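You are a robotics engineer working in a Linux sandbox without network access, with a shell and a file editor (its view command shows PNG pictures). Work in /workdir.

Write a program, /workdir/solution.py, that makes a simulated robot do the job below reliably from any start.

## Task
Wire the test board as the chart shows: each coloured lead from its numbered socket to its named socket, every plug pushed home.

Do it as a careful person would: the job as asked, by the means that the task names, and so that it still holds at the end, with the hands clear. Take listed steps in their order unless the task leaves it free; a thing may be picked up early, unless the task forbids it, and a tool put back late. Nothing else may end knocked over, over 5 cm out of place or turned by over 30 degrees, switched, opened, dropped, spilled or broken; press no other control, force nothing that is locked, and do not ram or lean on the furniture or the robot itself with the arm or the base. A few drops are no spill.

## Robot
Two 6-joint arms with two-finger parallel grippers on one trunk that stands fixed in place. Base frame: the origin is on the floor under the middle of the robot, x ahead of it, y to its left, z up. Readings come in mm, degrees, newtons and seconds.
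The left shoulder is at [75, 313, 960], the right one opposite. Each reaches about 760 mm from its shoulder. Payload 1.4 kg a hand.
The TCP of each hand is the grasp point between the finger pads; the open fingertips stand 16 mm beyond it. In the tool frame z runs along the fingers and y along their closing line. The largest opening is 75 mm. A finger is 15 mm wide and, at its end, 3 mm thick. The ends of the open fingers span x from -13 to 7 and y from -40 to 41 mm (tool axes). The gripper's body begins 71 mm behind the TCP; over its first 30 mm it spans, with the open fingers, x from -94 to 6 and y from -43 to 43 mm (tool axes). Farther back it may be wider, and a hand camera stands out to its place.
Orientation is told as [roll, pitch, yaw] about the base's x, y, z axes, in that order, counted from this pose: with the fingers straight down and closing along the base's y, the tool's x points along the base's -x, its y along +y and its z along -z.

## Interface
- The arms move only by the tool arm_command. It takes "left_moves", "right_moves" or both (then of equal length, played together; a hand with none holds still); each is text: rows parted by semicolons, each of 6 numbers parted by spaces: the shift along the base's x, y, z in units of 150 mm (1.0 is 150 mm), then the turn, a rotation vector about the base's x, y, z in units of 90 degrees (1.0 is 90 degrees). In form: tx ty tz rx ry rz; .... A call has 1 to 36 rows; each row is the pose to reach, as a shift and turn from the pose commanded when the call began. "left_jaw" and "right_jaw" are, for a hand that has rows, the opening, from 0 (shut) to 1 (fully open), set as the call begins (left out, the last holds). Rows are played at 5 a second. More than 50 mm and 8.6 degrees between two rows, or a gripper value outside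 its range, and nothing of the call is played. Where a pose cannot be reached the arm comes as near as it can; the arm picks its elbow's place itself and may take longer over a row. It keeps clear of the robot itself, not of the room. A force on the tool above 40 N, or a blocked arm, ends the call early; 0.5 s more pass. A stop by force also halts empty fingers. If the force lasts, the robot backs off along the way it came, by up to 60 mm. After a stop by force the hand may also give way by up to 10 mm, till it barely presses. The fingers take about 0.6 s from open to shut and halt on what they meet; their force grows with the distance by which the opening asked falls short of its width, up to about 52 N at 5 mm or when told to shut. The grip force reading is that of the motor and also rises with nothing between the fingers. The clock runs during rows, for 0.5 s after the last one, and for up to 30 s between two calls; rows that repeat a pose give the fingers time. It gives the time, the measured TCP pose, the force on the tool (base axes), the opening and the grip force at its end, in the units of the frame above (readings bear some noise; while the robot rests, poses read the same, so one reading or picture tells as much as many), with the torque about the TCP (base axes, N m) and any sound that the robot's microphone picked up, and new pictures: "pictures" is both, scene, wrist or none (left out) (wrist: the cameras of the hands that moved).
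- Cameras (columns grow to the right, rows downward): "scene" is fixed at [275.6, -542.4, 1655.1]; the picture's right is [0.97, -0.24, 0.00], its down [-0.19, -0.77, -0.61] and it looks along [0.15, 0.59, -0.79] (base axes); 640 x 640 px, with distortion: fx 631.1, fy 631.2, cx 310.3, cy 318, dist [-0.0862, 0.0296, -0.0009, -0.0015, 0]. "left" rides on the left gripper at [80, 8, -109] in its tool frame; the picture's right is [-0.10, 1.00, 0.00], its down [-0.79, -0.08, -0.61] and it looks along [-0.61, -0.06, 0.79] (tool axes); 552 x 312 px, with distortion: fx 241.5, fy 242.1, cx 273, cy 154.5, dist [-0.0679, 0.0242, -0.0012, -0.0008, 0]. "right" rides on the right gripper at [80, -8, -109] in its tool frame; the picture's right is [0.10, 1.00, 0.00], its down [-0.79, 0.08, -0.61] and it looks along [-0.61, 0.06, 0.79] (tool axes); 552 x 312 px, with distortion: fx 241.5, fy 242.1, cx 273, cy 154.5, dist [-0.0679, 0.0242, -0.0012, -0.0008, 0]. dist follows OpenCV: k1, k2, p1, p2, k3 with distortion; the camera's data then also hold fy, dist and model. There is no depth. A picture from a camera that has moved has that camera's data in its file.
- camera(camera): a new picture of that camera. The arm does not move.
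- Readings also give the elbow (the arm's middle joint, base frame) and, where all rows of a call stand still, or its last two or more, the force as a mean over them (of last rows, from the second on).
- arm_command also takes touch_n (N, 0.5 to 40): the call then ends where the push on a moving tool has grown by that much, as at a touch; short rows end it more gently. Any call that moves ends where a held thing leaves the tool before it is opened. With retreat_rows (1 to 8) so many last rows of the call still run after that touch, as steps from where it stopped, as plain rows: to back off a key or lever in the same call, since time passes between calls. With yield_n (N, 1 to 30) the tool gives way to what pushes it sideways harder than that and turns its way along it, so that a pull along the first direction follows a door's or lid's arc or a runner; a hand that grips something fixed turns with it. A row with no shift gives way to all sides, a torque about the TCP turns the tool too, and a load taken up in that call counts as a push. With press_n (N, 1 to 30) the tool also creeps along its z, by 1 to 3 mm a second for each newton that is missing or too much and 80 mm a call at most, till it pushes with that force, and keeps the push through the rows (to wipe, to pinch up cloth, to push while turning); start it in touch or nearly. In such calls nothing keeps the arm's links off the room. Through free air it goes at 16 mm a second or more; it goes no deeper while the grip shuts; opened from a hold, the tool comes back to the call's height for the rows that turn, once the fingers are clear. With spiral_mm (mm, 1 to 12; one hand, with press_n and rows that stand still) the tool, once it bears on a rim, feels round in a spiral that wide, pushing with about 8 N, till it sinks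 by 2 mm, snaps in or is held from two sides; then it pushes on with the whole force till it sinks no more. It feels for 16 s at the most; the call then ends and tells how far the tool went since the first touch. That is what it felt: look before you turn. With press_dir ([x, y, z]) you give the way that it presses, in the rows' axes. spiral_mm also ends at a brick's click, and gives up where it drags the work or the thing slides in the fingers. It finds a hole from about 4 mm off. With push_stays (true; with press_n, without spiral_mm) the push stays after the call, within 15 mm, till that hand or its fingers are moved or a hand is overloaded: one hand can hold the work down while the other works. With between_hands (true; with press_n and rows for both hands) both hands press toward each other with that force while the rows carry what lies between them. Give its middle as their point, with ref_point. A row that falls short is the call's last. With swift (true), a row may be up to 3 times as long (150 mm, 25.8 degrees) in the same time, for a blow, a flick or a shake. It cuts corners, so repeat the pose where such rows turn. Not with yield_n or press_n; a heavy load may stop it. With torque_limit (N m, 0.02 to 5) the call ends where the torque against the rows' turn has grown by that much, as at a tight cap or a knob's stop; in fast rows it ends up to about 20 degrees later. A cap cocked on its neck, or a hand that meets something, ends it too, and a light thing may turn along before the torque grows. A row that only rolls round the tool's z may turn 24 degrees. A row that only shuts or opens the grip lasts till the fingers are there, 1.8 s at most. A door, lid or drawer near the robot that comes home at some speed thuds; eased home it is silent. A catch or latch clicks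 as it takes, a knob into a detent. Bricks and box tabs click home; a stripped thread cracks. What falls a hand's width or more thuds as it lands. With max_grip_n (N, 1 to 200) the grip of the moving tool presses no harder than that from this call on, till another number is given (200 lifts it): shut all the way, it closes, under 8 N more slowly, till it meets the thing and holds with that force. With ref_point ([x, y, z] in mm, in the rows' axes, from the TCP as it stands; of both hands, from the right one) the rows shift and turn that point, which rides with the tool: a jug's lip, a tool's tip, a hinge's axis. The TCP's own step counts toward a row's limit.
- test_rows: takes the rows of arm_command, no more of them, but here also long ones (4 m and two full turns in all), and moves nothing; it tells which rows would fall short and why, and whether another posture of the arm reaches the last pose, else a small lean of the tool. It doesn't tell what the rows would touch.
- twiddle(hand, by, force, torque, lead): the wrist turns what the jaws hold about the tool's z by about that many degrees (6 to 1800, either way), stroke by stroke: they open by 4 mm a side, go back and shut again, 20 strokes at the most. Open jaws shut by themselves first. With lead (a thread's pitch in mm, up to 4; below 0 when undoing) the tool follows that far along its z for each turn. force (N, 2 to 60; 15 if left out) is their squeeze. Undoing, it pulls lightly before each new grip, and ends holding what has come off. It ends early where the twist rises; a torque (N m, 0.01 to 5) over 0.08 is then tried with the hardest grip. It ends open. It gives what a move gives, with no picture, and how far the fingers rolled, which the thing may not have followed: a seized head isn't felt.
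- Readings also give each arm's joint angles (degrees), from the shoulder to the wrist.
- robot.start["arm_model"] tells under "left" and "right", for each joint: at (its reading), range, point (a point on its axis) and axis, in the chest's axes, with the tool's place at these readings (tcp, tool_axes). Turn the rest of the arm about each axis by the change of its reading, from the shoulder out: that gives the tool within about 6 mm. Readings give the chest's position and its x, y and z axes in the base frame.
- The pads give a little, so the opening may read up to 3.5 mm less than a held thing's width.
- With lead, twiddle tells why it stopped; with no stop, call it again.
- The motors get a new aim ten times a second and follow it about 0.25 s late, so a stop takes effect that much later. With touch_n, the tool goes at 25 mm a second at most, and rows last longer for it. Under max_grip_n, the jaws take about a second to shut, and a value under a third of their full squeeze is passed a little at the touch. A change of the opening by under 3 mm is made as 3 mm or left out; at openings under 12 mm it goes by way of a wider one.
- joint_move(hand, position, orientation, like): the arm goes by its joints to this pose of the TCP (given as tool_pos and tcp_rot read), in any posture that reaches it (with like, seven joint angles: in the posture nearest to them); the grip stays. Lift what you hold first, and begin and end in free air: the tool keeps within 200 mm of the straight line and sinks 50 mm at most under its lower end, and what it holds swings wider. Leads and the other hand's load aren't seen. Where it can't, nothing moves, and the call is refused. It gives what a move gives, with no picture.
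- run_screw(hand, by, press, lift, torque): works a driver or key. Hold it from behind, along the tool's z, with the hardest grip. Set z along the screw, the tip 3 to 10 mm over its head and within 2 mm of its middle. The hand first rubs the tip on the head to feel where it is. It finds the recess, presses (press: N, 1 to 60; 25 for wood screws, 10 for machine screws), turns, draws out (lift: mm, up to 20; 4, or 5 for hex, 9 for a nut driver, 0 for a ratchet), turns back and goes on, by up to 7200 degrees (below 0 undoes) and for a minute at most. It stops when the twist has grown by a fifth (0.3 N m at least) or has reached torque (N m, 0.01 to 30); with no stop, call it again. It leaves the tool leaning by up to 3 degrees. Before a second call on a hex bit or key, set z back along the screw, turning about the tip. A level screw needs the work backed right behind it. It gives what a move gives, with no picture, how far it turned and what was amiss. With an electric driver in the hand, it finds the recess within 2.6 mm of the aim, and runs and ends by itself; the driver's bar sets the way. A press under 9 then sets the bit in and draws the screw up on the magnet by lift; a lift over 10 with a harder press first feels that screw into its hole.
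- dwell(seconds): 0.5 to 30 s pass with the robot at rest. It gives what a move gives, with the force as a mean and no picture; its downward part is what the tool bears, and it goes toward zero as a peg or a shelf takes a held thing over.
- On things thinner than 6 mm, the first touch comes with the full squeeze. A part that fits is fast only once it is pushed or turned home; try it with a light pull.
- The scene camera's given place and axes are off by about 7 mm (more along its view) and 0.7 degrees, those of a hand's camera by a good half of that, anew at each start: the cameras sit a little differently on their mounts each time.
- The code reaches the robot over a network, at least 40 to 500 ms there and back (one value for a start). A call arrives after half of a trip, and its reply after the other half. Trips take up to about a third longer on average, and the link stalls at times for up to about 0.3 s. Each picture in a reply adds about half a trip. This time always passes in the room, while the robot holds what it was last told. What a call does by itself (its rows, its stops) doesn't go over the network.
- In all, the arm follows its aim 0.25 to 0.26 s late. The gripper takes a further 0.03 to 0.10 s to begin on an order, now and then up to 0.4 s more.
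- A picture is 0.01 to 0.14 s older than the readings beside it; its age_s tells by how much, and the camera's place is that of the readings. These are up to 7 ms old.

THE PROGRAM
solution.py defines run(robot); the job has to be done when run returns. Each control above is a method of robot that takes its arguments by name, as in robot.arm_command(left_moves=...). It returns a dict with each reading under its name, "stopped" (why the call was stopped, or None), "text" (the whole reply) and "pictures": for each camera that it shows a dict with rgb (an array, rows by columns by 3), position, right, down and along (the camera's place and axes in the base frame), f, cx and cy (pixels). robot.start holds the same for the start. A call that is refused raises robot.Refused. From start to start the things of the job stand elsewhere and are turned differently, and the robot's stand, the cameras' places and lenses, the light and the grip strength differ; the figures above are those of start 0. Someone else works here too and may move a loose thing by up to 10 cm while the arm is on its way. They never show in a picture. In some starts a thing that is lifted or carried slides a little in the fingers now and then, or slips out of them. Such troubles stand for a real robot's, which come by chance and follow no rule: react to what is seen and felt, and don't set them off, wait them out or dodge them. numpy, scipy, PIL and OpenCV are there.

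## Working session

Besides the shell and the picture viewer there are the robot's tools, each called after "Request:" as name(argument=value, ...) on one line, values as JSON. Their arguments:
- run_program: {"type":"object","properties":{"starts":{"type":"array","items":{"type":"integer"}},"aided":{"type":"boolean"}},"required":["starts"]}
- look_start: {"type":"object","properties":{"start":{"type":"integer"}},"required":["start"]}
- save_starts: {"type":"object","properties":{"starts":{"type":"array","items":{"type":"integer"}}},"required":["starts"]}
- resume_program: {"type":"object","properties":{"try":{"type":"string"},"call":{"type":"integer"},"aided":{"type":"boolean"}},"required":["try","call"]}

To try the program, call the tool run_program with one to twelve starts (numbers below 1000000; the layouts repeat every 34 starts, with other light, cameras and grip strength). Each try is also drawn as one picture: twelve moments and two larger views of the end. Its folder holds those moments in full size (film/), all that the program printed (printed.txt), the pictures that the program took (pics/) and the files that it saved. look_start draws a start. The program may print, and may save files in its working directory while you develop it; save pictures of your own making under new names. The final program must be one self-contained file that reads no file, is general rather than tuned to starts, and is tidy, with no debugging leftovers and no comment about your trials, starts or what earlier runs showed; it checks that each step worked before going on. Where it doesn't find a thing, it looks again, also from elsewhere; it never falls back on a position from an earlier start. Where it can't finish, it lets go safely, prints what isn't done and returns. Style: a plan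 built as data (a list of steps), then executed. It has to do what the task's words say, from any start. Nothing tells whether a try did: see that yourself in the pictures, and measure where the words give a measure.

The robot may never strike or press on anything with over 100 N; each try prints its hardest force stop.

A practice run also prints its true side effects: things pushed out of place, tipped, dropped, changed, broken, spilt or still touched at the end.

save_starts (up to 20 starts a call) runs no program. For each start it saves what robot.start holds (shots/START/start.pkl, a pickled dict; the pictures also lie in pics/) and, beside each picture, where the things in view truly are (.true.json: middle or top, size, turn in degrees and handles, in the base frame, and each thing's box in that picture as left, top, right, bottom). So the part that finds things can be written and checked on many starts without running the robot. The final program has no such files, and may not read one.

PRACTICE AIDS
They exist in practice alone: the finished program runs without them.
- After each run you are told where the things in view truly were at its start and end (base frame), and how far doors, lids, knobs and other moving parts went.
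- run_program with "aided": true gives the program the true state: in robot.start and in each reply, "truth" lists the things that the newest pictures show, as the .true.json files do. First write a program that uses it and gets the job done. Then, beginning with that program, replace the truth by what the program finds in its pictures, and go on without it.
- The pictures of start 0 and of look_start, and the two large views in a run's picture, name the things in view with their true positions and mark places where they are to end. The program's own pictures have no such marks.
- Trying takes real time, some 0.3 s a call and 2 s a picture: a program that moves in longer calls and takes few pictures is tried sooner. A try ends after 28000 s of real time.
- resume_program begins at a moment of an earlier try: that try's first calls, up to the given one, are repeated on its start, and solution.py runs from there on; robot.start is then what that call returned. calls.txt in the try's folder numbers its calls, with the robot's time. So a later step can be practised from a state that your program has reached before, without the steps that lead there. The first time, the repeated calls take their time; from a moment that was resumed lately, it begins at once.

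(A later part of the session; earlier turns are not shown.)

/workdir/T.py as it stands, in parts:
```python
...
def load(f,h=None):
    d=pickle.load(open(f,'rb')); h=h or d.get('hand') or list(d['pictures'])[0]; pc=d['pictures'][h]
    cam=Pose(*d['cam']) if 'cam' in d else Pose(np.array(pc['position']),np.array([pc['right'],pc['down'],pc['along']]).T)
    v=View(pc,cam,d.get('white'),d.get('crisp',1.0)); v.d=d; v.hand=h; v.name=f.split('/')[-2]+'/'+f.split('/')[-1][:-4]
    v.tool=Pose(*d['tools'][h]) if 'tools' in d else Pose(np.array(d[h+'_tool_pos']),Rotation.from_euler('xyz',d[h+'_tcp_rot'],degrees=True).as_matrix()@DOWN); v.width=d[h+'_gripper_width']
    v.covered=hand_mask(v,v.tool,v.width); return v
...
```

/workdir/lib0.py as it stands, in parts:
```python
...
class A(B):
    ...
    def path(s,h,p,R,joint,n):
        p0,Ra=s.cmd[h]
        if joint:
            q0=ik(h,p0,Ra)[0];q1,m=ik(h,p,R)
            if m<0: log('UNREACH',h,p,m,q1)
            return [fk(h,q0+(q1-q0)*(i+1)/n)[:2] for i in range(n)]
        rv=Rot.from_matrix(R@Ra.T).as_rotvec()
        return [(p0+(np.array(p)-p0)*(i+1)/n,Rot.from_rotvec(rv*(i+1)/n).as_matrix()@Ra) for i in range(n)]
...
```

Request:
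run_program(starts=[3021,3023,3024,3025])

```text
start 3021: the program ran to its end; ended at 3103 s after 1989 calls; force stops 0; side effects: none; picture: runs/051_start3021/film.png
truly, at the start (base frame, mm): red lead middle [338.0, -254.0, 743.0]; red plug middle [341.0, -153.0, 747.0], turned -14.0 degrees; red plug middle [382.0, -163.0, 747.0], turned -14.0 degrees; green lead middle [459.0, 443.0, 744.0]; green plug middle [433.0, 347.0, 747.0], turned 174.0 degrees; green plug middle [472.0, 343.0, 747.0], turned 179.0 degrees; blue lead middle [541.0, -197.0, 744.0]; blue plug middle [564.0, -100.0, 747.0], turned -26.0 degrees; blue plug middle [603.0, -118.0, 747.0], turned -26.0 degrees; orange lead middle [230.0, 432.0, 743.0]; orange plug middle [238.0, 331.0, 747.0], turned -163.0 degrees; orange plug middle [278.0, 343.0, 747.0], turned -163.0 degrees; purple lead middle [499.0, 457.0, 744.0]; purple plug middle [539.0, 358.0, 747.0], turned -151.0 degrees; purple plug middle [558.0, 386.0, 747.0], turned -159.0 degrees; brown lead middle [548.0, -213.0, 745.0]
truly, at the end (base frame, mm): red lead middle [463.0, 217.0, 833.0]; red plug middle [379.0, 257.0, 788.0], turned -91.0 degrees; red plug middle [474.0, 174.0, 788.0], turned -90.0 degrees; green lead middle [438.0, 194.0, 790.0]; green plug middle [379.0, 215.0, 788.0], turned 90.0 degrees; green plug middle [474.0, 257.0, 788.0], turned 89.0 degrees; blue lead middle [440.0, 156.0, 797.0]; blue plug middle [379.0, 173.0, 788.0], turned -90.0 degrees; blue plug middle [474.0, 132.0, 788.0], turned -90.0 degrees; orange lead middle [418.0, 189.0, 812.0]; orange plug middle [379.0, 131.0, 789.0], turned 90.0 degrees; orange plug middle [474.0, 215.0, 788.0], turned 90.0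 degrees; purple lead middle [404.0, 90.0, 815.0]; purple plug middle [474.0, 46.0, 789.0], turned 89.0 degrees; purple plug middle [379.0, 89.0, 788.0], turned 88.0 degrees; brown lead middle [413.0, -41.0, 825.0]
yellow lead: its plug did not go home
yellow lead: the plug has slipped in the right hand
yellow lead: its plug was missed
yellow lead: its plug is no longer in its socket
yellow lead: a finger came down on something
yellow lead: a finger came down on something
yellow lead: a finger came down on something
all leads are plugged in

start 3023: the program ran to its end; ended at 5793 s after 3604 calls; force stops 0; side effects: none; picture: runs/051_start3023/film.png
truly, at the start (base frame, mm): red lead middle [343.0, -209.0, 743.0]; red plug middle [335.0, -108.0, 747.0], turned -7.0 degrees; red plug middle [377.0, -114.0, 747.0], turned -7.0 degrees; green lead middle [481.0, 472.0, 743.0]; green plug middle [431.0, 384.0, 747.0], turned 163.0 degrees; green plug middle [471.0, 372.0, 747.0], turned 162.0 degrees; blue lead middle [595.0, -203.0, 743.0]; blue plug middle [575.0, -105.0, 747.0], turned -1.0 degrees; blue plug middle [618.0, -106.0, 747.0], turned -1.0 degrees; orange lead middle [305.0, 351.0, 743.0]; orange plug middle [249.0, 269.0, 747.0], turned 156.0 degrees; orange plug middle [287.0, 251.0, 747.0], turned 155.0 degrees; purple lead middle [594.0, 425.0, 743.0]; purple plug middle [608.0, 325.0, 747.0], turned -160.0 degrees; purple plug middle [648.0, 339.0, 747.0], turned -160.0 degrees; brown lead middle [519.0, -258.0, 743.0]
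truly, at the end (base frame, mm): red lead middle [468.0, 220.0, 835.0]; red plug middle [379.0, 257.0, 788.0], turned -89.0 degrees; red plug middle [474.0, 174.0, 788.0], turned -89.0 degrees; green lead middle [398.0, 212.0, 801.0]; green plug middle [379.0, 216.0, 788.0], turned 89.0 degrees; green plug middle [474.0, 258.0, 788.0], turned 89.0 degrees; blue lead middle [438.0, 106.0, 821.0]; blue plug middle [474.0, 131.0, 788.0], turned -91.0 degrees; blue plug middle [379.0, 173.0, 788.0], turned -91.0 degrees; orange lead middle [475.0, 145.0, 801.0]; orange plug middle [474.0, 215.0, 788.0], turned 90.0 degrees; orange plug middle [379.0, 131.0, 788.0], turned 89.0 degrees; purple lead middle [460.0, 101.0, 805.0]; purple plug middle [474.0, 48.0, 788.0], turned 90.0 degrees; purple plug middle [379.0, 89.0, 788.0], turned 90.0 degrees; brown lead middle [476.0, 42.0, 811.0]
white lead: its plug did not go home
white lead: the plug could not be handed over
white lead: the plug could not be handed over
white lead: its plug did not go home
white lead: its plug did not go home
white lead: its plug did not go home
white lead: the hanging plug could not be taken
white lead: the hanging plug could not be taken
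white lead: the hanging plug could not be taken
white lead: the plug could not be handed over
white lead: the plug could not be handed over
white lead: the plug was not seen in the other hand
not done: the leads in white

start 3024: the program ran to its end; ended at 2387 s after 1417 calls; force stops 0; side effects: none; picture: runs/051_start3024/film.png
truly, at the start (base frame, mm): red lead middle [382.0, -313.0, 746.0]; red plug middle [337.0, -220.0, 747.0], turned 13.0 degrees; red plug middle [378.0, -215.0, 747.0], turned 14.0 degrees; green lead middle [451.0, 414.0, 743.0]; green plug middle [433.0, 315.0, 747.0], turned -178.0 degrees; green plug middle [475.0, 316.0, 747.0], turned -178.0 degrees; blue lead middle [565.0, -306.0, 743.0]; blue plug middle [555.0, -206.0, 747.0], turned -6.0 degrees; blue plug middle [596.0, -210.0, 747.0], turned -6.0 degrees; orange lead middle [294.0, 304.0, 743.0]; orange plug middle [247.0, 219.0, 747.0], turned 155.0 degrees; orange plug middle [285.0, 202.0, 747.0], turned 155.0 degrees; purple lead middle [568.0, 441.0, 743.0]; purple plug middle [526.0, 350.0, 747.0], turned 167.0 degrees; purple plug middle [567.0, 340.0, 747.0], turned 167.0 degrees; brown lead middle [440.0, -270.0, 745.0]
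truly, at the end (base frame, mm): red lead middle [403.0, 151.0, 817.0]; red plug middle [378.0, 207.0, 789.0], turned -91.0 degrees; red plug middle [473.0, 124.0, 788.0], turned -90.0 degrees; green lead middle [468.0, 147.0, 809.0]; green plug middle [474.0, 207.0, 788.0], turned 91.0 degrees; green plug middle [378.0, 164.0, 788.0], turned 89.0 degrees; blue lead middle [418.0, 61.0, 809.0]; blue plug middle [474.0, 81.0, 788.0], turned -89.0 degrees; blue plug middle [379.0, 123.0, 788.0], turned -89.0 degrees; orange lead middle [474.0, 98.0, 796.0]; orange plug middle [474.0, 165.0, 788.0], turned 91.0 degrees; orange plug middle [379.0, 81.0, 788.0], turned 89.0 degrees; purple lead middle [428.0, -19.0, 789.0]; purple plug middle [379.0, 40.0, 788.0], turned 89.0 degrees; purple plug middle [474.0, -3.0, 788.0], turned 89.0 degrees; brown lead middle [469.0, -13.0, 795.0]
red lead: the plug could not be handed over
all leads are plugged in

start 3025: the program ran to its end; ended at 2926 s after 1431 calls; force stops 0; side effects: none; picture: runs/051_start3025/film.png
truly, at the start (base frame, mm): red lead middle [439.0, -362.0, 743.0]; red plug middle [387.0, -275.0, 747.0], turned 19.0 degrees; red plug middle [427.0, -261.0, 747.0], turned 19.0 degrees; green lead middle [493.0, 358.0, 743.0]; green plug middle [486.0, 257.0, 747.0], turned -171.0 degrees; green plug middle [528.0, 263.0, 747.0], turned -172.0 degrees; blue lead middle [614.0, -352.0, 743.0]; blue plug middle [562.0, -267.0, 747.0], turned 19.0 degrees; blue plug middle [602.0, -253.0, 747.0], turned 20.0 degrees; orange lead middle [386.0, 428.0, 743.0]; orange plug middle [373.0, 328.0, 747.0], turned -176.0 degrees; orange plug middle [415.0, 331.0, 747.0], turned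 -176.0 degrees; purple lead middle [606.0, 350.0, 743.0]; purple plug middle [567.0, 257.0, 747.0], turned 169.0 degrees; purple plug middle [608.0, 249.0, 747.0], turned 169.0 degrees; brown lead middle [507.0, -328.0, 743.0]
truly, at the end (base frame, mm): red lead middle [473.0, 71.0, 813.0]; red plug middle [524.0, 73.0, 788.0], turned -90.0 degrees; red plug middle [429.0, 157.0, 788.0], turned -91.0 degrees; green lead middle [493.0, 139.0, 847.0]; green plug middle [430.0, 115.0, 788.0], turned 90.0 degrees; green plug middle [524.0, 157.0, 788.0], turned 89.0 degrees; blue lead middle [508.0, 72.0, 816.0]; blue plug middle [524.0, 32.0, 788.0], turned -90.0 degrees; blue plug middle [429.0, 72.0, 789.0], turned -90.0 degrees; orange lead middle [471.0, 91.0, 807.0]; orange plug middle [429.0, 31.0, 788.0], turned 90.0 degrees; orange plug middle [524.0, 116.0, 788.0], turned 90.0 degrees; purple lead middle [514.0, 10.0, 803.0]; purple plug middle [524.0, -53.0, 788.0], turned -90.0 degrees; purple plug middle [429.0, -10.0, 788.0], turned -88.0 degrees; brown lead middle [470.0, -79.0, 798.0]
all leads are plugged in
```

```bash
cd /workdir; ls runs/051_start3023 runs/051_start3023/film; ls runs/051_start3023/pics | wc -l; tail -3 runs/051_start3023/calls.txt | cut -c1-300; for s in 3021 3023 3024 3025; do ls -l --time-style=full-iso runs/051_start$s/film.png; done
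```

```text
runs/051_start3023:
calls.txt
film
film.png
pics
printed.txt
solution.py

runs/051_start3023/film:
00_0s.png
01_114s.png
02_236s.png
03_568s.png
04_973s.png
05_1485s.png
06_2031s.png
07_2773s.png
08_3406s.png
09_4190s.png
10_4891s.png
11_5793s.png
1114
3602 5790.2 s arm_command
3603 5791.4 s arm_command
3604 5792.6 s arm_command
-rw-r--r-- 1 agent agent 1124461 1970-01-01 00:00:00.000000000 +0000 runs/051_start3021/film.png
-rw-r--r-- 1 agent agent 1150607 1970-01-01 00:00:00.000000000 +0000 runs/051_start3023/film.png
-rw-r--r-- 1 agent agent 1120021 1970-01-01 00:00:00.000000000 +0000 runs/051_start3024/film.png
-rw-r--r-- 1 agent agent 1201798 1970-01-01 00:00:00.000000000 +0000 runs/051_start3025/film.png
```

View /workdir/runs/051_start3023/film.png

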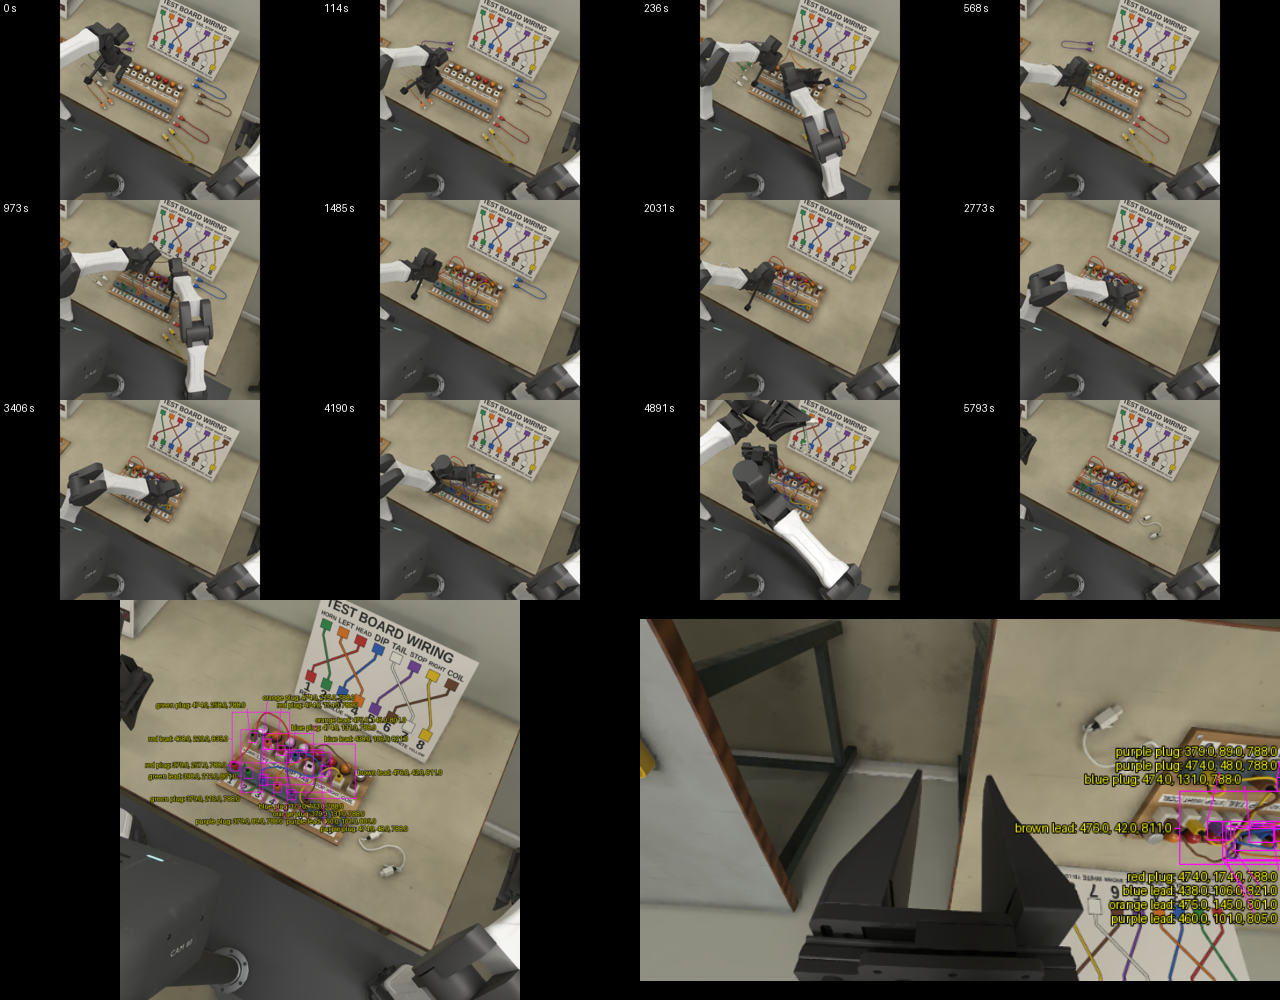

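```bash
cd /workdir/runs/051_start3023 && ls pics | sed -n '1,4p;600,612p' ; awk '$2>1900' calls.txt | grep -n camera | awk '{print $1,$2}' | sed 's/^[0-9]*://' | tr '\n' ';' | cut -c1-3000; ls pics/*.png | wc -l; cat pics/$(ls pics | grep json | tail -1) | head -c 600
```

```text
000_left.json
000_left.png
000_right.json
000_right.png
3276_right.png
3278_right.json
3278_right.png
3279_right.json
3279_right.png
3281_right.json
3281_right.png
3283_right.json
3283_right.png
3284_right.json
3284_right.png
3286_right.json
3286_right.png
1211 1914.5;1225 1932.6;1240 1952.2;1247 1963.6;1259 1980.0;1273 2000.1;1291 2021.9;1298 2033.5;1309 2049.0;1324 2068.8;1337 2087.8;1350 2104.7;1362 2120.8;1374 2137.2;1380 2143.4;1395 2164.9;1410 2183.7;1417 2191.0;1427 2212.6;1433 2222.1;1435 2224.2;1447 2248.1;1451 2259.5;1452 2259.7;1454 2261.8;1459 2269.2;1463 2279.3;1464 2279.5;1466 2281.4;1473 2291.3;1477 2299.6;1478 2300.3;1480 2303.2;1484 2309.0;1488 2315.2;1496 2329.8;1510 2347.7;1516 2353.8;1520 2358.4;1527 2374.1;1528 2374.3;1530 2376.4;1536 2384.9;1541 2397.1;1556 2416.1;1567 2431.6;1583 2452.2;1591 2465.2;1605 2485.4;1628 2512.6;1639 2529.3;1655 2549.8;1662 2561.7;1675 2580.6;1692 2601.6;1702 2616.4;1716 2635.1;1724 2648.0;1737 2667.0;1752 2686.0;1766 2705.0;1781 2725.1;1788 2737.3;1801 2756.2;1821 2780.3;1830 2794.2;1846 2815.3;1853 2827.0;1868 2848.9;1880 2871.1;1881 2871.3;1883 2873.3;1889 2881.9;1896 2898.8;1897 2899.0;1899 2901.1;1905 2914.4;1907 2916.3;1916 2936.3;1922 2951.9;1923 2952.1;1925 2954.2;1932 2968.3;1934 2970.2;1944 2991.4;1950 3008.0;1951 3008.2;1953 3010.4;1960 3020.9;1965 3033.9;1982 3054.8;1997 3074.6;2006 3088.6;2022 3109.5;2036 3129.9;2052 3149.8;2070 3172.6;2078 3186.0;2092 3204.8;2106 3225.1;2122 3245.1;2141 3268.9;2149 3282.2;2163 3301.2;2177 3321.4;2193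 3341.4;2209 3362.0;2217 3375.7;2233 3396.6;2247 3417.0;2264 3437.8;2277 3455.9;2290 3474.0;2311 3500.1;2329 3525.5;2337 3554.2;2338 3554.4;2340 3556.6;2346 3565.3;2352 3589.4;2353 3589.6;2355 3591.8;2360 3599.7;2365 3612.1;2382 3633.0;2399 3655.2;2407 3668.7;2421 3687.6;2435 3707.8;2453 3729.8;2470 3752.0;2478 3765.4;2491 3783.2;2505 3803.4;2523 3825.5;2539 3847.1;2548 3861.9;2568 3886.9;2584 3908.2;2605 3933.1;2620 3953.7;2637 3976.2;2655 4000.6;2675 4024.8;2690 4045.2;2707 4067.7;2716 4082.5;2731 4104.6;2738 4128.0;2739 4128.4;2741 4130.3;2747 4139.0;2754 4159.6;2755 4159.9;2757 4162.0;2764 4172.3;2766 4174.4;2773 4184.3;2778 4198.6;2797 4221.5;2816 4245.9;2831 4266.5;2848 4289.8;2868 4313.7;2887 4338.4;2895 4352.0;2907 4369.1;2920 4388.2;2938 4410.2;2960 4437.4;2967 4449.6;2983 4470.6;2999 4493.6;3018 4516.6;3038 4542.0;3054 4563.5;3075 4588.5;3093 4612.2;3127 4663.4;3144 4698.6;3145 4701.1;3147 4705.0;3151 4712.9;3161 4735.2;3162 4737.8;3165 4744.8;3167 4749.6;3168 4752.1;3171 4757.2;3174 4762.6;3175 4765.0;3177 4769.9;3188 4791.6;3189 4794.1;3192 4801.3;3194 4806.2;3195 4809.2;3197 4814.2;3199 4818.3;3200 4820.2;3202 4825.0;3213 4851.0;3215 4856.8;3216 4859.2;3218 4864.3;3220 4868.6;3221 4871.2;3223 4879.0;3224 4881.3;3226 4885.8;3233 4904.9;3234 4906.8;3236 4911.6;3240 4919.9;3252 4943.1;3253 4945.5;3255 4949.9;3262 4969.0;3264 4975.1;3265 4978.4;3267 4986.4;3268 4989.2;3271 4994.5;3274 4999.9;3275 5002.3;3277 5007.3;3284 5023.5;3286 5029.6;3287 5032.4;3289 5040.0;3290 5042.8;3292 5050.7;3293 5053.3;3295 5061.1;3296 5063.6;3299 5069.0;3302 5073.9;3303 5075.8;3305 5080.6;3312 5100.6;3314 5107.0;3315 5109.2;3317 5115.8;3319 5119.2;3320 5121.5;3322 5130.5;3323 5132.9;3325 5141.7;3326 5144.6;3328 5153.1;
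557
{"position": [244.0, 264.5, 858.3], "right": [0.0603, 0.9944, 0.0868], "down": [0.3388, -0.1022, 0.9353], "along": [0.9389, -0.027, -0.3431], "f": 241.5, "cx": 273.0, "cy": 154.5, "fy": 242.1, "dist": [-0.0679, 0.0242, -0.0012, -0.0008, 0], "model": "radial", "age_s": 0.02}
```

```bash
cd /workdir/runs/051_start3023 && cat > /workdir/sheet.py <<'E'
import sys,glob,os,json
from PIL import Image,ImageDraw
d,lo,hi,stepn,out=sys.argv[1],int(sys.argv[2]),int(sys.argv[3]),int(sys.argv[4]),sys.argv[5]
fs=sorted([f for f in glob.glob(d+'/pics/*.png') if lo<=int(os.path.basename(f).split('_')[0])<=hi],key=lambda f:int(os.path.basename(f).split('_')[0]))[::stepn][:24]
W,H=400,300
S=Image.new('RGB',(W*4,H*((len(fs)+3)//4)))
for i,f in enumerate(fs):
    im=Image.open(f).convert('RGB').crop((176,60,376,210)).resize((W,H),Image.BICUBIC)
    j=json.load(open(f[:-4]+'.json'))
    ImageDraw.Draw(im).text((3,3),os.path.basename(f)+str(j['position']),fill='yellow')
    S.paste(im,(W*(i%4),H*(i//4)))
S.save(out)
E
python3 /workdir/sheet.py . 1488 1880 2 /workdir/v/a.png; python3 /workdir/sheet.py . 1960 2740 3 /workdir/v/b.png
```

```text
(no output)
```

View /workdir/v/a.png

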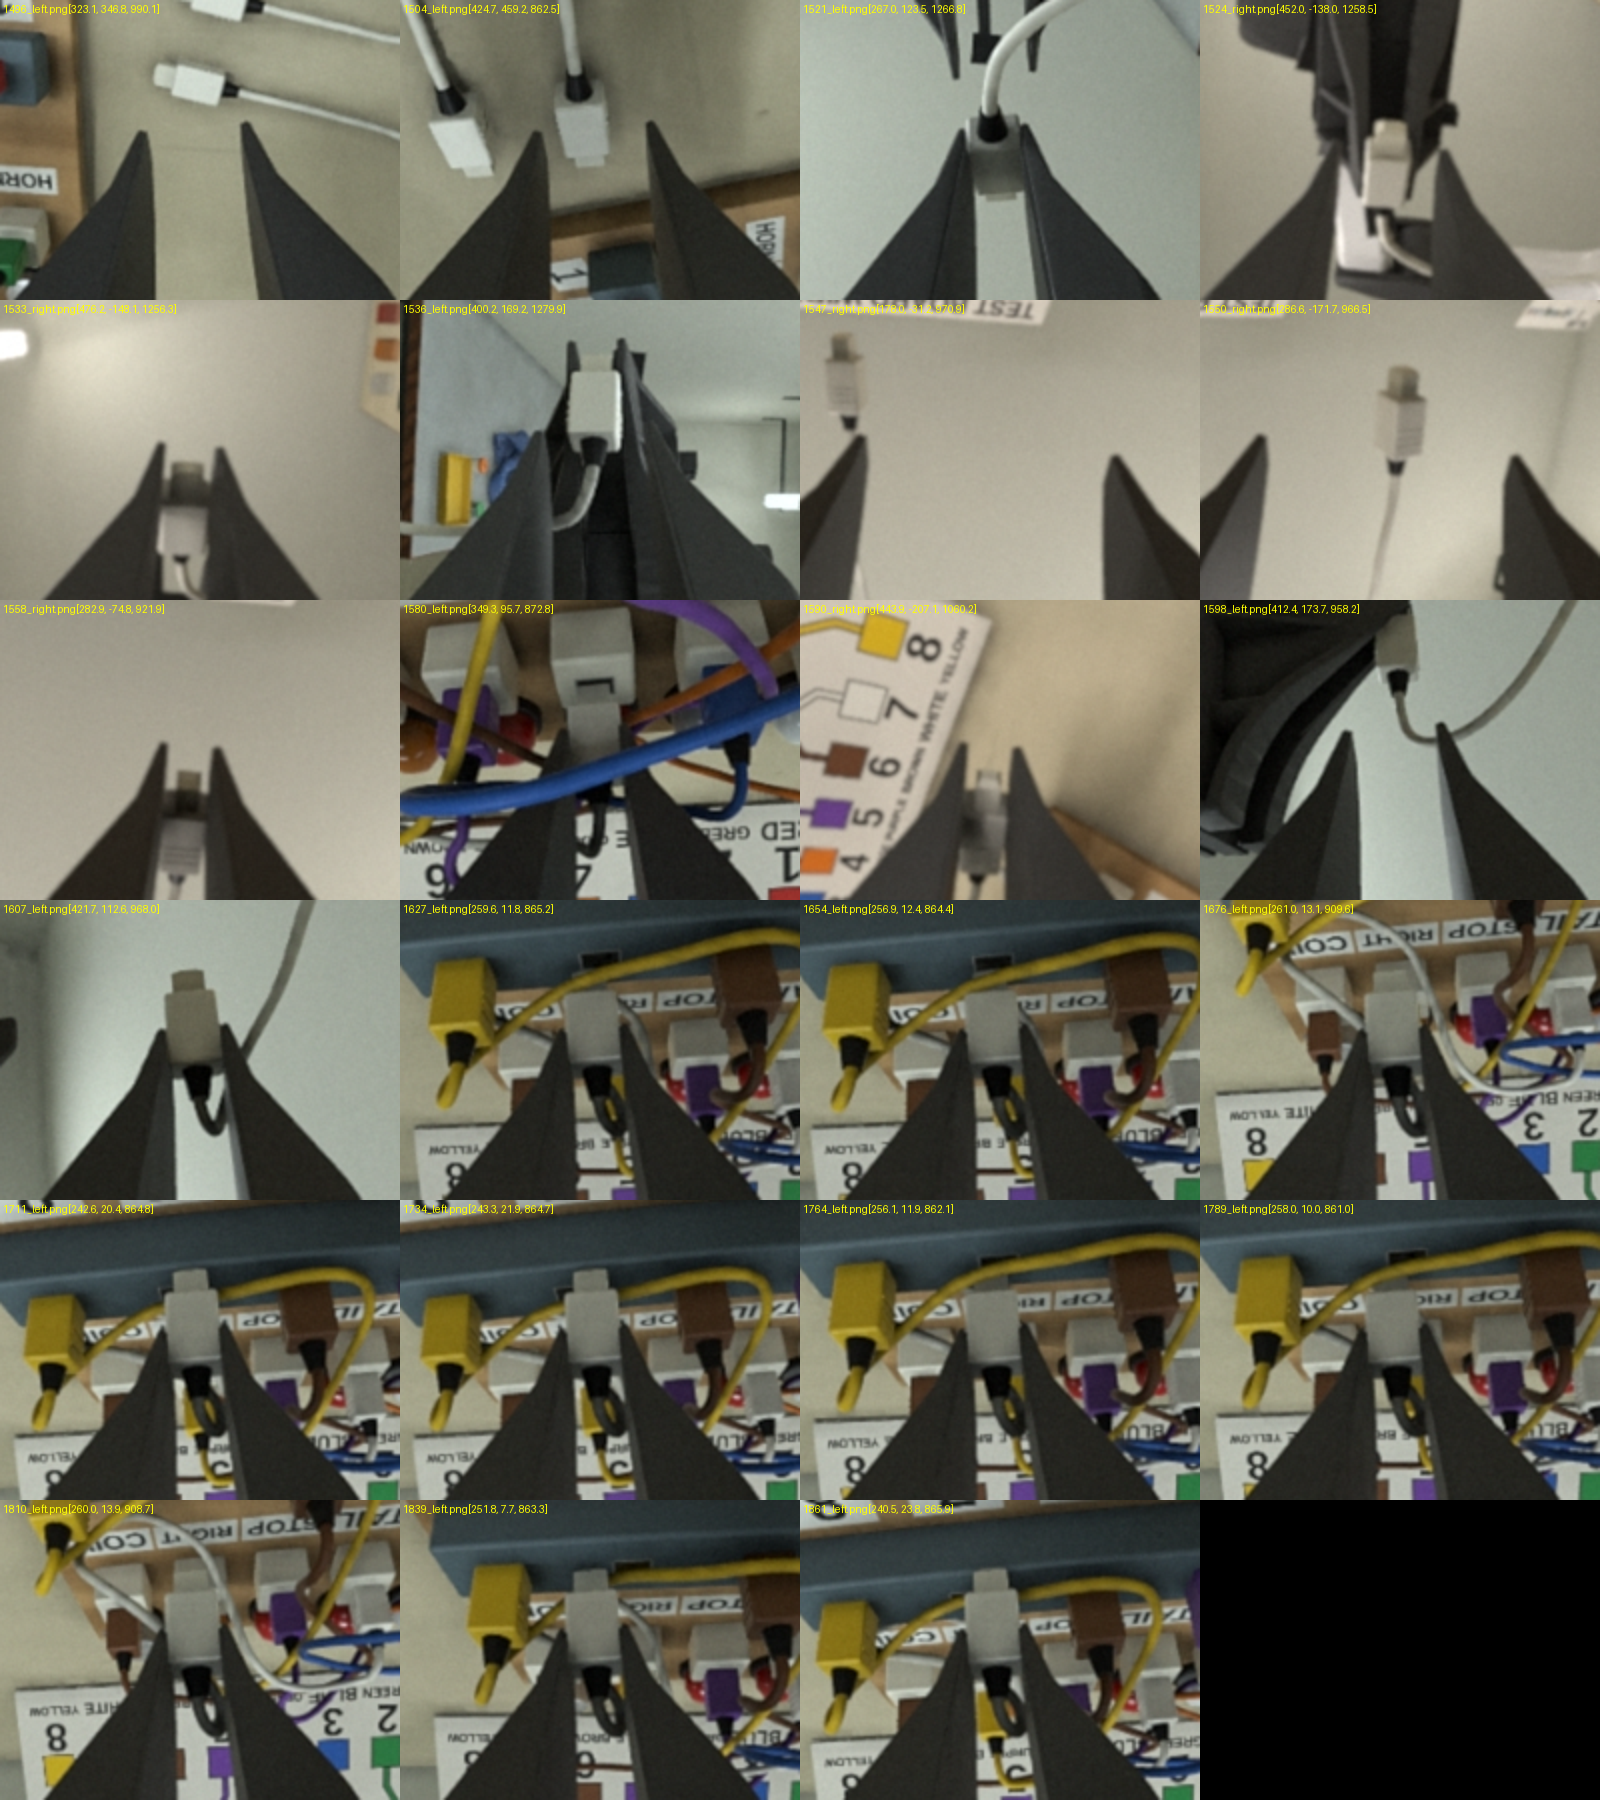

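View /workdir/v/b.png

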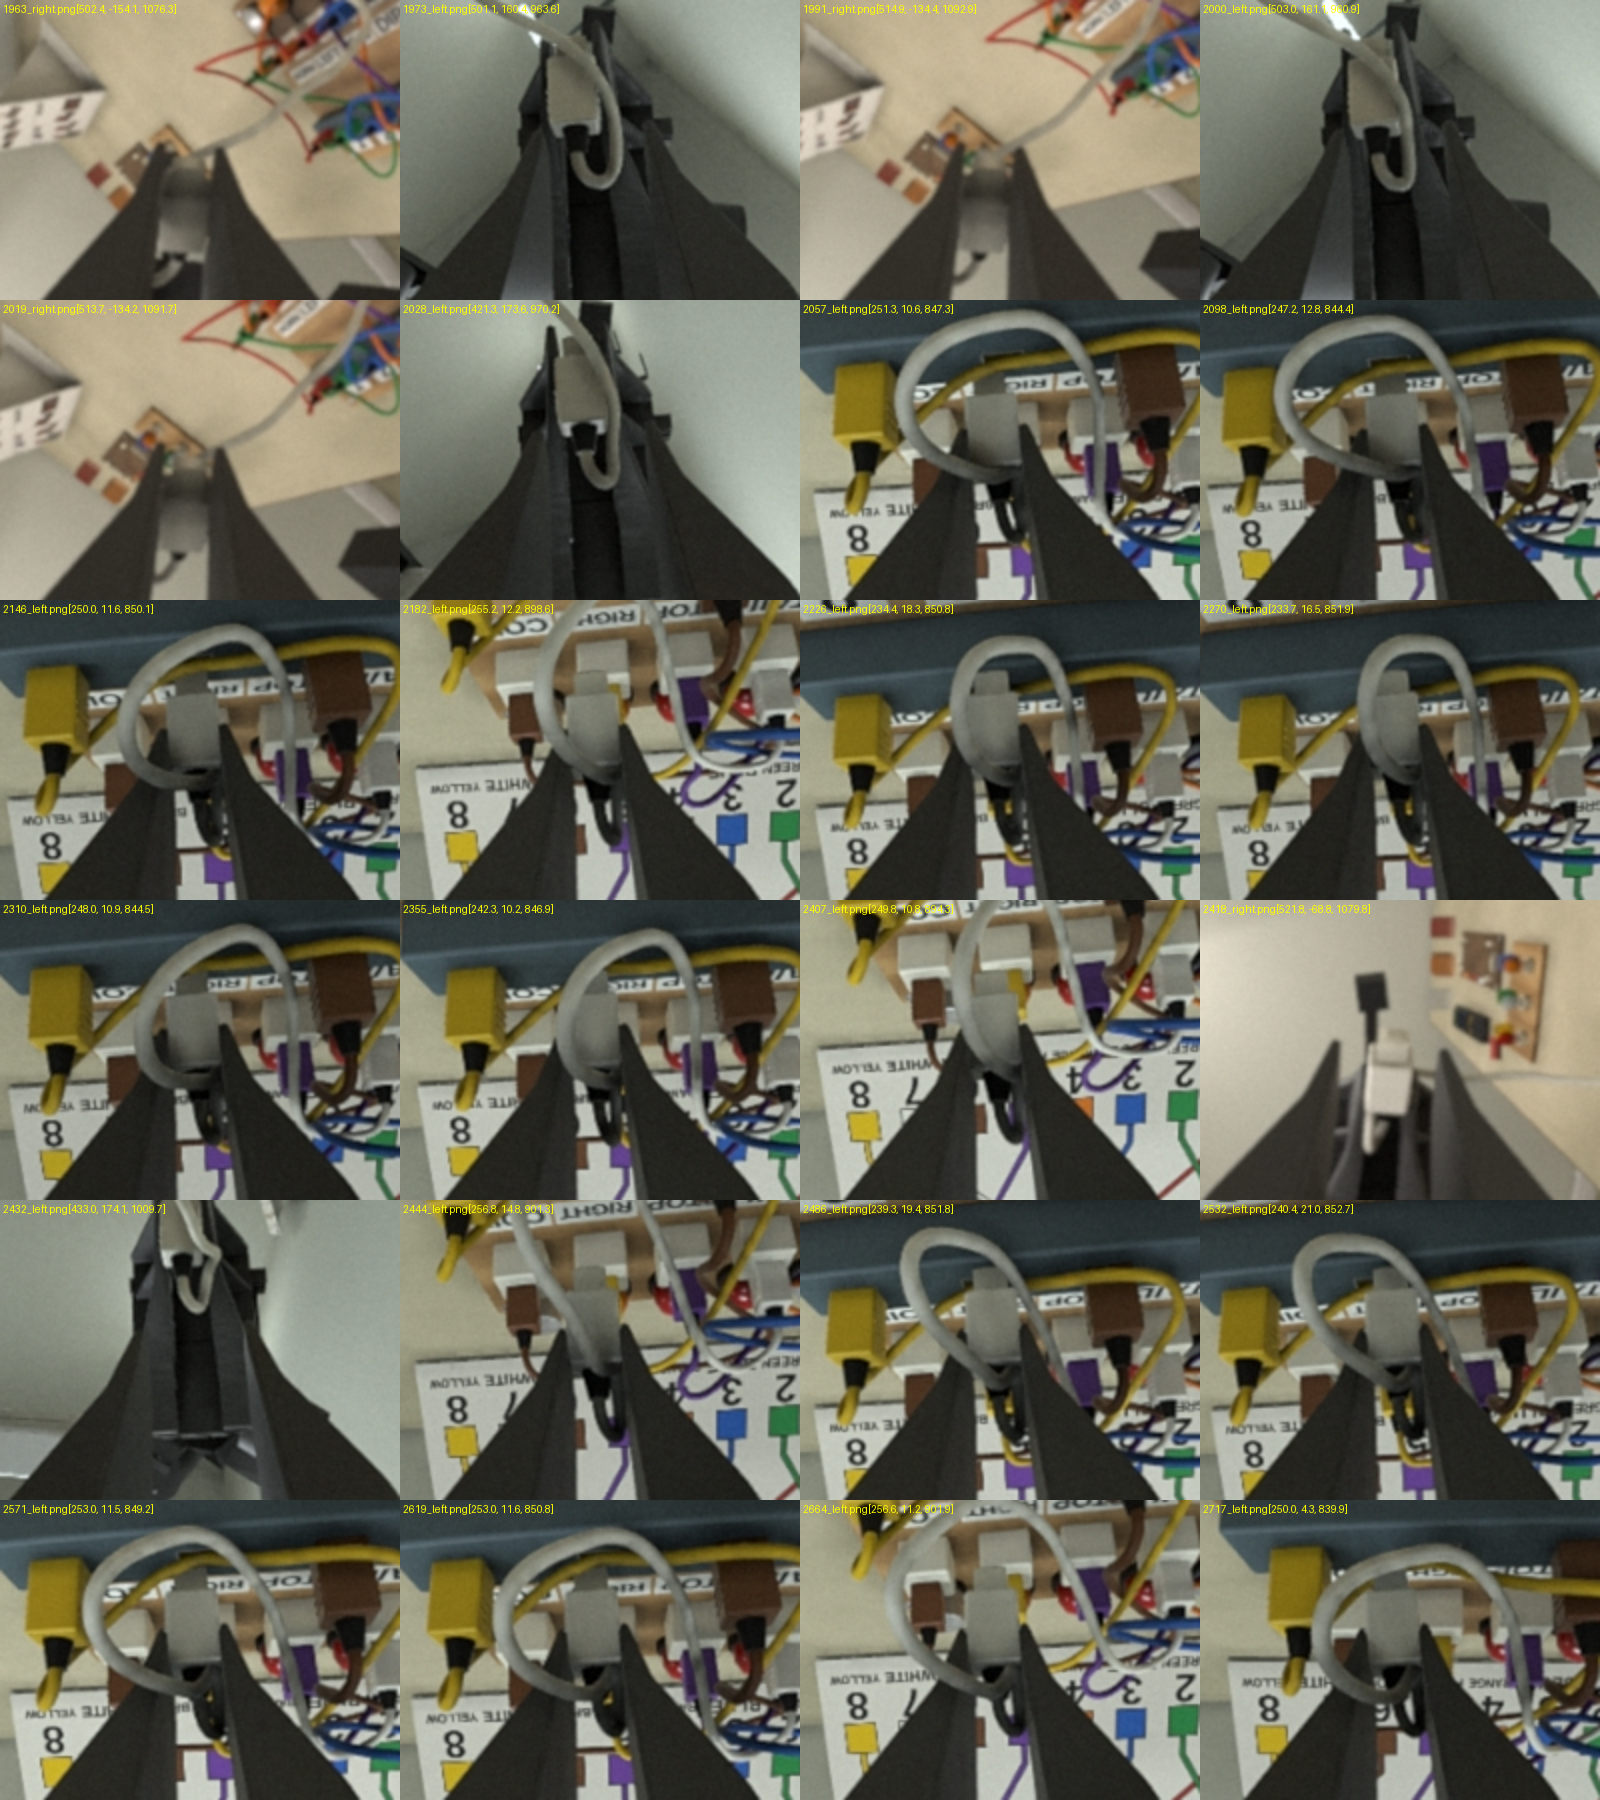

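```bash
cd /workdir && python3 - <<'E'
import glob,os
from PIL import Image,ImageDraw
S=Image.new('RGB',(1656,3*624))
for r,s in enumerate((3021,3024,3025)):
    fs=sorted(glob.glob(f'runs/051_start{s}/pics/*.png'),key=lambda f:int(os.path.basename(f).split('_')[0]))
    l=[f for f in fs if 'left' in f][-1]; rr=[f for f in fs if 'right' in f][-1]
    for c,f in enumerate((l,rr)):
        im=Image.open(f).convert('RGB').rotate(180).crop((110,50,440,299)).resize((828,624),Image.BICUBIC); ImageDraw.Draw(im).text((3,3),f,fill='yellow'); S.paste(im,(828*c,624*r))
S.save('v/a.png')
E
cat src/f_job.py | sed -n 1,140p; cat dry.py
```

```text
# ---------------------------------------------------------------- holding a plug
# A hold is the plug's pose in the tool's frame. The plugging hand holds a plug by its neck, the helper by its
# front, so that one can pass it to the other. A hold by the rear only serves to pass it to the helper.

PAD_CORNERS = np.array([(5.5, 0, -15), (5.5, 0, 16), (-8, 0, 16), (-13, 0, 6), (-26.5, 0, -14.5)])
PAD = np.concatenate([np.linspace(a, b, 30) for a, b in zip(PAD_CORNERS, PAD_CORNERS[1:])])
PAD_MIDDLE = np.array([-2.5, 0.0, 11.0])
GRIP_FORCE = 30.0
WIDE_SIDE, NARROW_SIDE = (14.3, 15.85), (12.4, 14.3)  # the opening that is read
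WIDTHS = {"neck": WIDE_SIDE, "rear": (12.4, 21.0), "front": (12.4, 16.3)}


def hold_by(part, slant, depth):
    """The hold with the plug's tip slanted from the fingers toward the camera, and the fingertips depth past its axis."""
    tip = ry(slant) @ UP
    R = np.c_[[0, 1, 0], np.cross(tip, [0, 1, 0]), tip]
    past, along = PAD @ R[:, 1] * np.sign(slant), PAD @ tip
    axis = past.max() - depth
    near = np.abs(past - axis) < 3
    shoulder = along[near].min() + 5 if part == "front" else along[near].max() + 10
    return Pose(R @ [0, axis * np.sign(slant), shoulder], R)


def slant_of(hold):
    return np.degrees(np.arctan2(hold.R[0, 2], hold.R[2, 2]))


def squared(hold):
    """A hold as the shut fingers make it: the plug midway between them and flat against their pads."""
    tip = unit(hold.R[:, 2] * [1, 0, 1])
    wide = np.array([0.0, np.sign(hold.R[1, 0]), 0.0])
    return Pose(hold.p * [1, 0, 1], np.c_[wide, np.cross(tip, wide), tip])


def grasp_of(plug, hold, flip=0):
    """The tool pose that has a plug, or that plug turned by flip about its axis, in a hold."""
    return compose(Pose(plug.p, plug.R @ rz(flip)), inverse(hold))


def pad_span(hold):
    """From where to where along a held plug, counted from its shoulder, the pads cross its axis."""
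    pad = place(inverse(hold), PAD)
    off = dist(pad[:, :2])
    return np.percentile(pad[off < off.min() + 3, 2], [0, 100])


def depth_of(hold):
    """How far the fingertips reach past a held plug's axis."""
    x, _, z = hold.R[:, 2]
    return ((PAD - hold.p) @ [-z, 0, x] * np.sign(x)).max()


def crosswise(hold):
    """Whether the fingers are on the plug's wide faces."""
    return abs(hold.R[1, 0]) < 0.7


# ---------------------------------------------------------------- the job's state

CABLES_BOX = ((-70.0, -200.0, 0.0), (160.0, 200.0, 190.0))  # where the loops of the leads that are in may stand
BOARD_BOX = ((WOOD[0, 0], WOOD[0, 1], -15.0), (WOOD[1, 0], WOOD[1, 1], 55.0))
UPRIGHT = np.array([[0.0, 1.0, 0.0], [1.0, 0.0, 0.0], [0.0, 0.0, -1.0]])  # a seated plug's axes in the board's frame
CABLE_LENGTH, CABLE_WIDTH, BEND_RADIUS = 309.0, 4.0, 18.0
STRETCHED, EASED = 245.0, 215.0  # between the boots of a lead that has little slack, and some more
SHORTEST_SPAN = 170.0  # between two hands; with less, the cable winds round their fingers
CLOSE_WORK = dict(board=100, table=100, hand=100, lead=100)


class Job:
    """The bench as it was found, and how far the work has got."""

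    def __init__(self, arms):
        self.arms = arms
        self.board = self.chart = self.leads = None
        self.views = []  # pictures of the table
        self.grips = {}  # for each hand that holds the lead in work: by which part of a plug
        self.holds = {}  # and how
        self.lead = None  # the lead in work
        self.seated = set()  # sockets that have their plug
        self.proud = set()  # and those among them in which it isn't quite home
        self.failures = defaultdict(list)  # for each lead, the actions that have failed
        arms.slack = self.slack

    def set_board(self, board):
        self.board = board
        self.arms.boxes["board"] = (board, *BOARD_BOX)
        self.arms.cables = (board, *CABLES_BOX)

    def set_chart(self, chart):
        self.chart = chart
        self.arms.boxes["chart"] = (chart, *CHART_CARD)

    def board_in(self, view):
        """The board as a picture shows it, which takes out what is left of that arm's errors."""
        return fit_board(view, self.board, 2.0)[0]

    def cover_chart(self, view):
        view.cover_box(self.chart, CHART_CARD[0], np.r_[0, CHART_CARD[1][1:]])

    def whim(self):
        """A chance share in the cost of an option, so that what has failed is tried in another way."""
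        return self.arms.chance.uniform(0, 20) * min(len(self.failures[self.lead]), 3)

    def plug_at(self, socket):
        return compose(self.board, Pose(mouth(socket), UPRIGHT))

    def ends_in(self, lead):
        return [socket for socket in (lead.named, lead.numbered) if socket in self.seated]

    def over_board(self, point, margin=0.0):
        x, y, _ = place(inverse(self.board), point)
        return WOOD[0, 0] - margin < x < WOOD[1, 0] + margin and abs(y) < WOOD[1, 1] + margin

    def plug_of(self, hand):
        return compose(self.arms.pose(hand), self.holds[hand])

    def boot(self, hand, pose):
        """Where the cable leaves the plug of a hand that stands at this pose."""
        return place(compose(pose, self.holds[hand]), BOOT_END * UP)

    def slack(self, poses):
        """How much of the cable is to spare with the hands at these poses, and how far a free hand is from it."""
        ends = [compose(poses[hand], hold) for hand, hold in self.holds.items()]
        ends += [self.plug_at(socket) for socket in self.ends_in(self.lead)] if ends else []
        if len(ends) < 2:
            return np.inf
        first, second = (place(end, BOOT_END * UP) for end in ends[:2])
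        way = unit(second - first)
        bends = np.arccos(np.clip([-ends[0].R[:, 2] @ way, ends[1].R[:, 2] @ way], -1, 1))
        spare = CABLE_LENGTH - dist(first, second) - BEND_RADIUS * (bends - np.sin(bends)).sum()
        free = [hand for hand in HANDS if hand not in self.holds]
        if not free:
            return min(spare, dist(first, second) - SHORTEST_SPAN)
        palm = np.c_[place(poses[free[0]], PALM_BALLS[:, :3]), PALM_BALLS[:, 3]]
        return min(spare, gap(np.c_[np.linspace(first, second, 8), np.full(8, 15)], palm))

    def has_plug(self, hand, part):
        low, high = WIDTHS[part]
# kinematic dry run of the mid-air and plugging steps on all boards
exec(open('T.py').read())
import traceback
B=np.load('boards.npy'); J0=job_of('028_start0',88)
G=globals()
def read(s,h): return s.sent[h] if hasattr(s,'sent') else HOME[h]
Arms.read=read
V=os.environ.get('V'); NOTE=[]
def play(s,paths,opening=None,**o):
    job=JOB[0]
    if not SP: CALLS[0]=0
    CALLS[0]+=1
    if len(job.holds)==2:
        for i in range(len(next(iter(paths.values())))): SP.append(dist(*[job.boot(h,paths[h][i] if h in paths else s.aim(h)) for h in HANDS]))
    for h,p in paths.items():
        if min(s.arm[h].room(x) for x in p)<0: raise Failed('row out of reach %s %s'%(h,joints(h,p[-1])[0]))
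        s.sent[h]=s.arm[h].command(p[-1])
        if opening and h in opening: s.readings[h+'_gripper_width']=opening[h] or 15.2
        if V and not opening: print('   ',sys._getframe(2).f_code.co_name,h[0],p[-1].p,rpy(p[-1].R),'q',joints(h,p[-1])[0].round())
    s.readings['text']='snap pop'; s.t+=len(p)/5+.8
    return True
Arms.play=play; Arms.look=lambda s,h:None; Arms.settle=lambda s,h,g,*a:s.move({h:g})
Job.watch=lambda s,h,**k:None; Job.board_in=lambda s,v:s.board
def take(job,hand,part,plug):
    hold=compose(inverse(job.arms.pose(hand)),plug); job.arms.grip(hand,0); job.grips[hand]=part; job.holds[hand]=hold
    if part=='front' and SHOW: NOTE.append('%s%d'%('x' if crosswise(hold) else '=',slant_of(hold)))
    return True
Job.take=take; SHOW=os.environ.get('SHOW')
G['plug_near']=lambda v,g,*a:Plug(g,50)
def still_plug(job,hand,middle,half):
    job.P=plug_at(middle+rng.normal(0,10,3),unit(-UP+rng.normal(0,.15,3)),rz(rng.uniform(0,180))[:,0]); job.pose=compose(job.arms.pose(hand),Pose(np.array([80,0,-109.]),np.eye(3))); return job,Plug(job.P,50)
look_for_hanging=lambda job,*a:(job,Plug(job.P,50))
plug_from=lambda v,p:JOB[0].P
def lower(job,hand,board,point,h):
    circle(job,hand,tool_for(board,point+5*UP,job.holds[hand]),STIR); job.move({hand:tool_for(board,point-3*UP,job.holds[hand])}); return 0,job.arms.pose(hand)
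standing=lambda *a:rng.choice([0,0,0,2.])
gapes=lambda *a:False
_carry=carry
def carry(job,hand,poses):
    SP.clear(); _carry(job,hand,poses)
    if SHOW and len(job.holds)==2: NOTE.append('[sp%d-%d n%d B%s]'%(min(SP),max(SP),CALLS[0],(job.arms.aim(OTHER[hand]).p-job.arms.aim(hand).p).round().astype(int)))
SP=[];CALLS=[0];JOB=[None]
_meeting=meeting
def meeting(job,taker,wanted):
    r=_meeting(job,taker,wanted)
    if SHOW and job.ends_in(job.lead):
        q=joints(taker,r[taker])[0]; NOTE.append('(%d r%d z%d m%d)'%(bend(wanted,r[taker],-UP),q[5],r[taker].p[2],job.arms.margin(r,dict(hand=30,lead=30))))
    return r
rng=np.random.default_rng(int(os.environ.get('SEED',1)))
def setup(k):
    a=Arms(Fake({'left_gripper_width':30,'right_gripper_width':30,'left_contact_force':[0,0,1],'right_contact_force':[0,0,1]})); a.t=0
    for h in HANDS: a.arm[h].offset=rng.normal(0,1,6)*[.5,.5,.5,3,3,3]; a.sent[h]=a.arm[h].command(HOME[h])
    job=Job(a); job.set_board(Pose(np.r_[B[k][:2]+[-6,7],755],np.eye(3))); job.set_chart(Pose(place(job.board,[235,0,-15]),ry(30))); job.leads=J0.leads
    return job
def flipped(h,a): return compose(h,Pose(np.zeros(3),rz(a)))
if __name__=='__main__':
  for k in [int(a) for a in sys.argv[1:]]:
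    out=[]; t0=time.process_time(); job=JOB[0]=setup(k); a=job.arms; plan=make_plan(job)
    for n in range(0,136,17)[:int(os.environ.get('N',8))]:
        steps=plan[n:n+17]; h=steps[0].hand; o=OTHER[h]; job.lead=steps[0].lead; job.grips={}; job.holds={}; NOTE.clear()
        for x in HANDS: a.sent[x]=a.arm[x].command(HOME[x]); a.arm[x].hanging=np.zeros(3)
        rear=rng.random()<.5; g=h if rear else o; sl=rng.choice([-60,-65,-65,-75,-85,90,100,110]+[-50,120,136]*rear)
        job.grips[g]='rear' if rear else 'front'; job.holds[g]=flipped(hold_by(job.grips[g],sl,4.5),180*(sl>0)+90*(rng.random()<.1)); a.readings[g+'_gripper_width']=15
        a.sent[g]=a.arm[g].command(easy_on_cable(job,g,np.array([400,300*SIDE[g],1260.]),-UP)[0]); a.arm[g].hanging=-LEAD_LENGTH*UP
        name='%s%s%d/%d'%(job.lead.colour[:2],h[0].upper(),slant_of(steps[4].hold).round(),slant_of(steps[6].hold).round())
        try:
            for s in steps[2-rear:7]:
                if V: print(s.action.__name__)
                s.action(job,s)
            a.travel(HOME); out.append(name+''.join(NOTE))
        except Failed as e: out.append('\n  %s FAIL %s sl %s %s %s\n'%(name,e,sl,NOTE,[x.name for x in traceback.extract_tb(e.__traceback__)[1:]]))
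    print(k,B[k][:2],' '.join(out),'%.0fs'%(time.process_time()-t0),flush=True)
```

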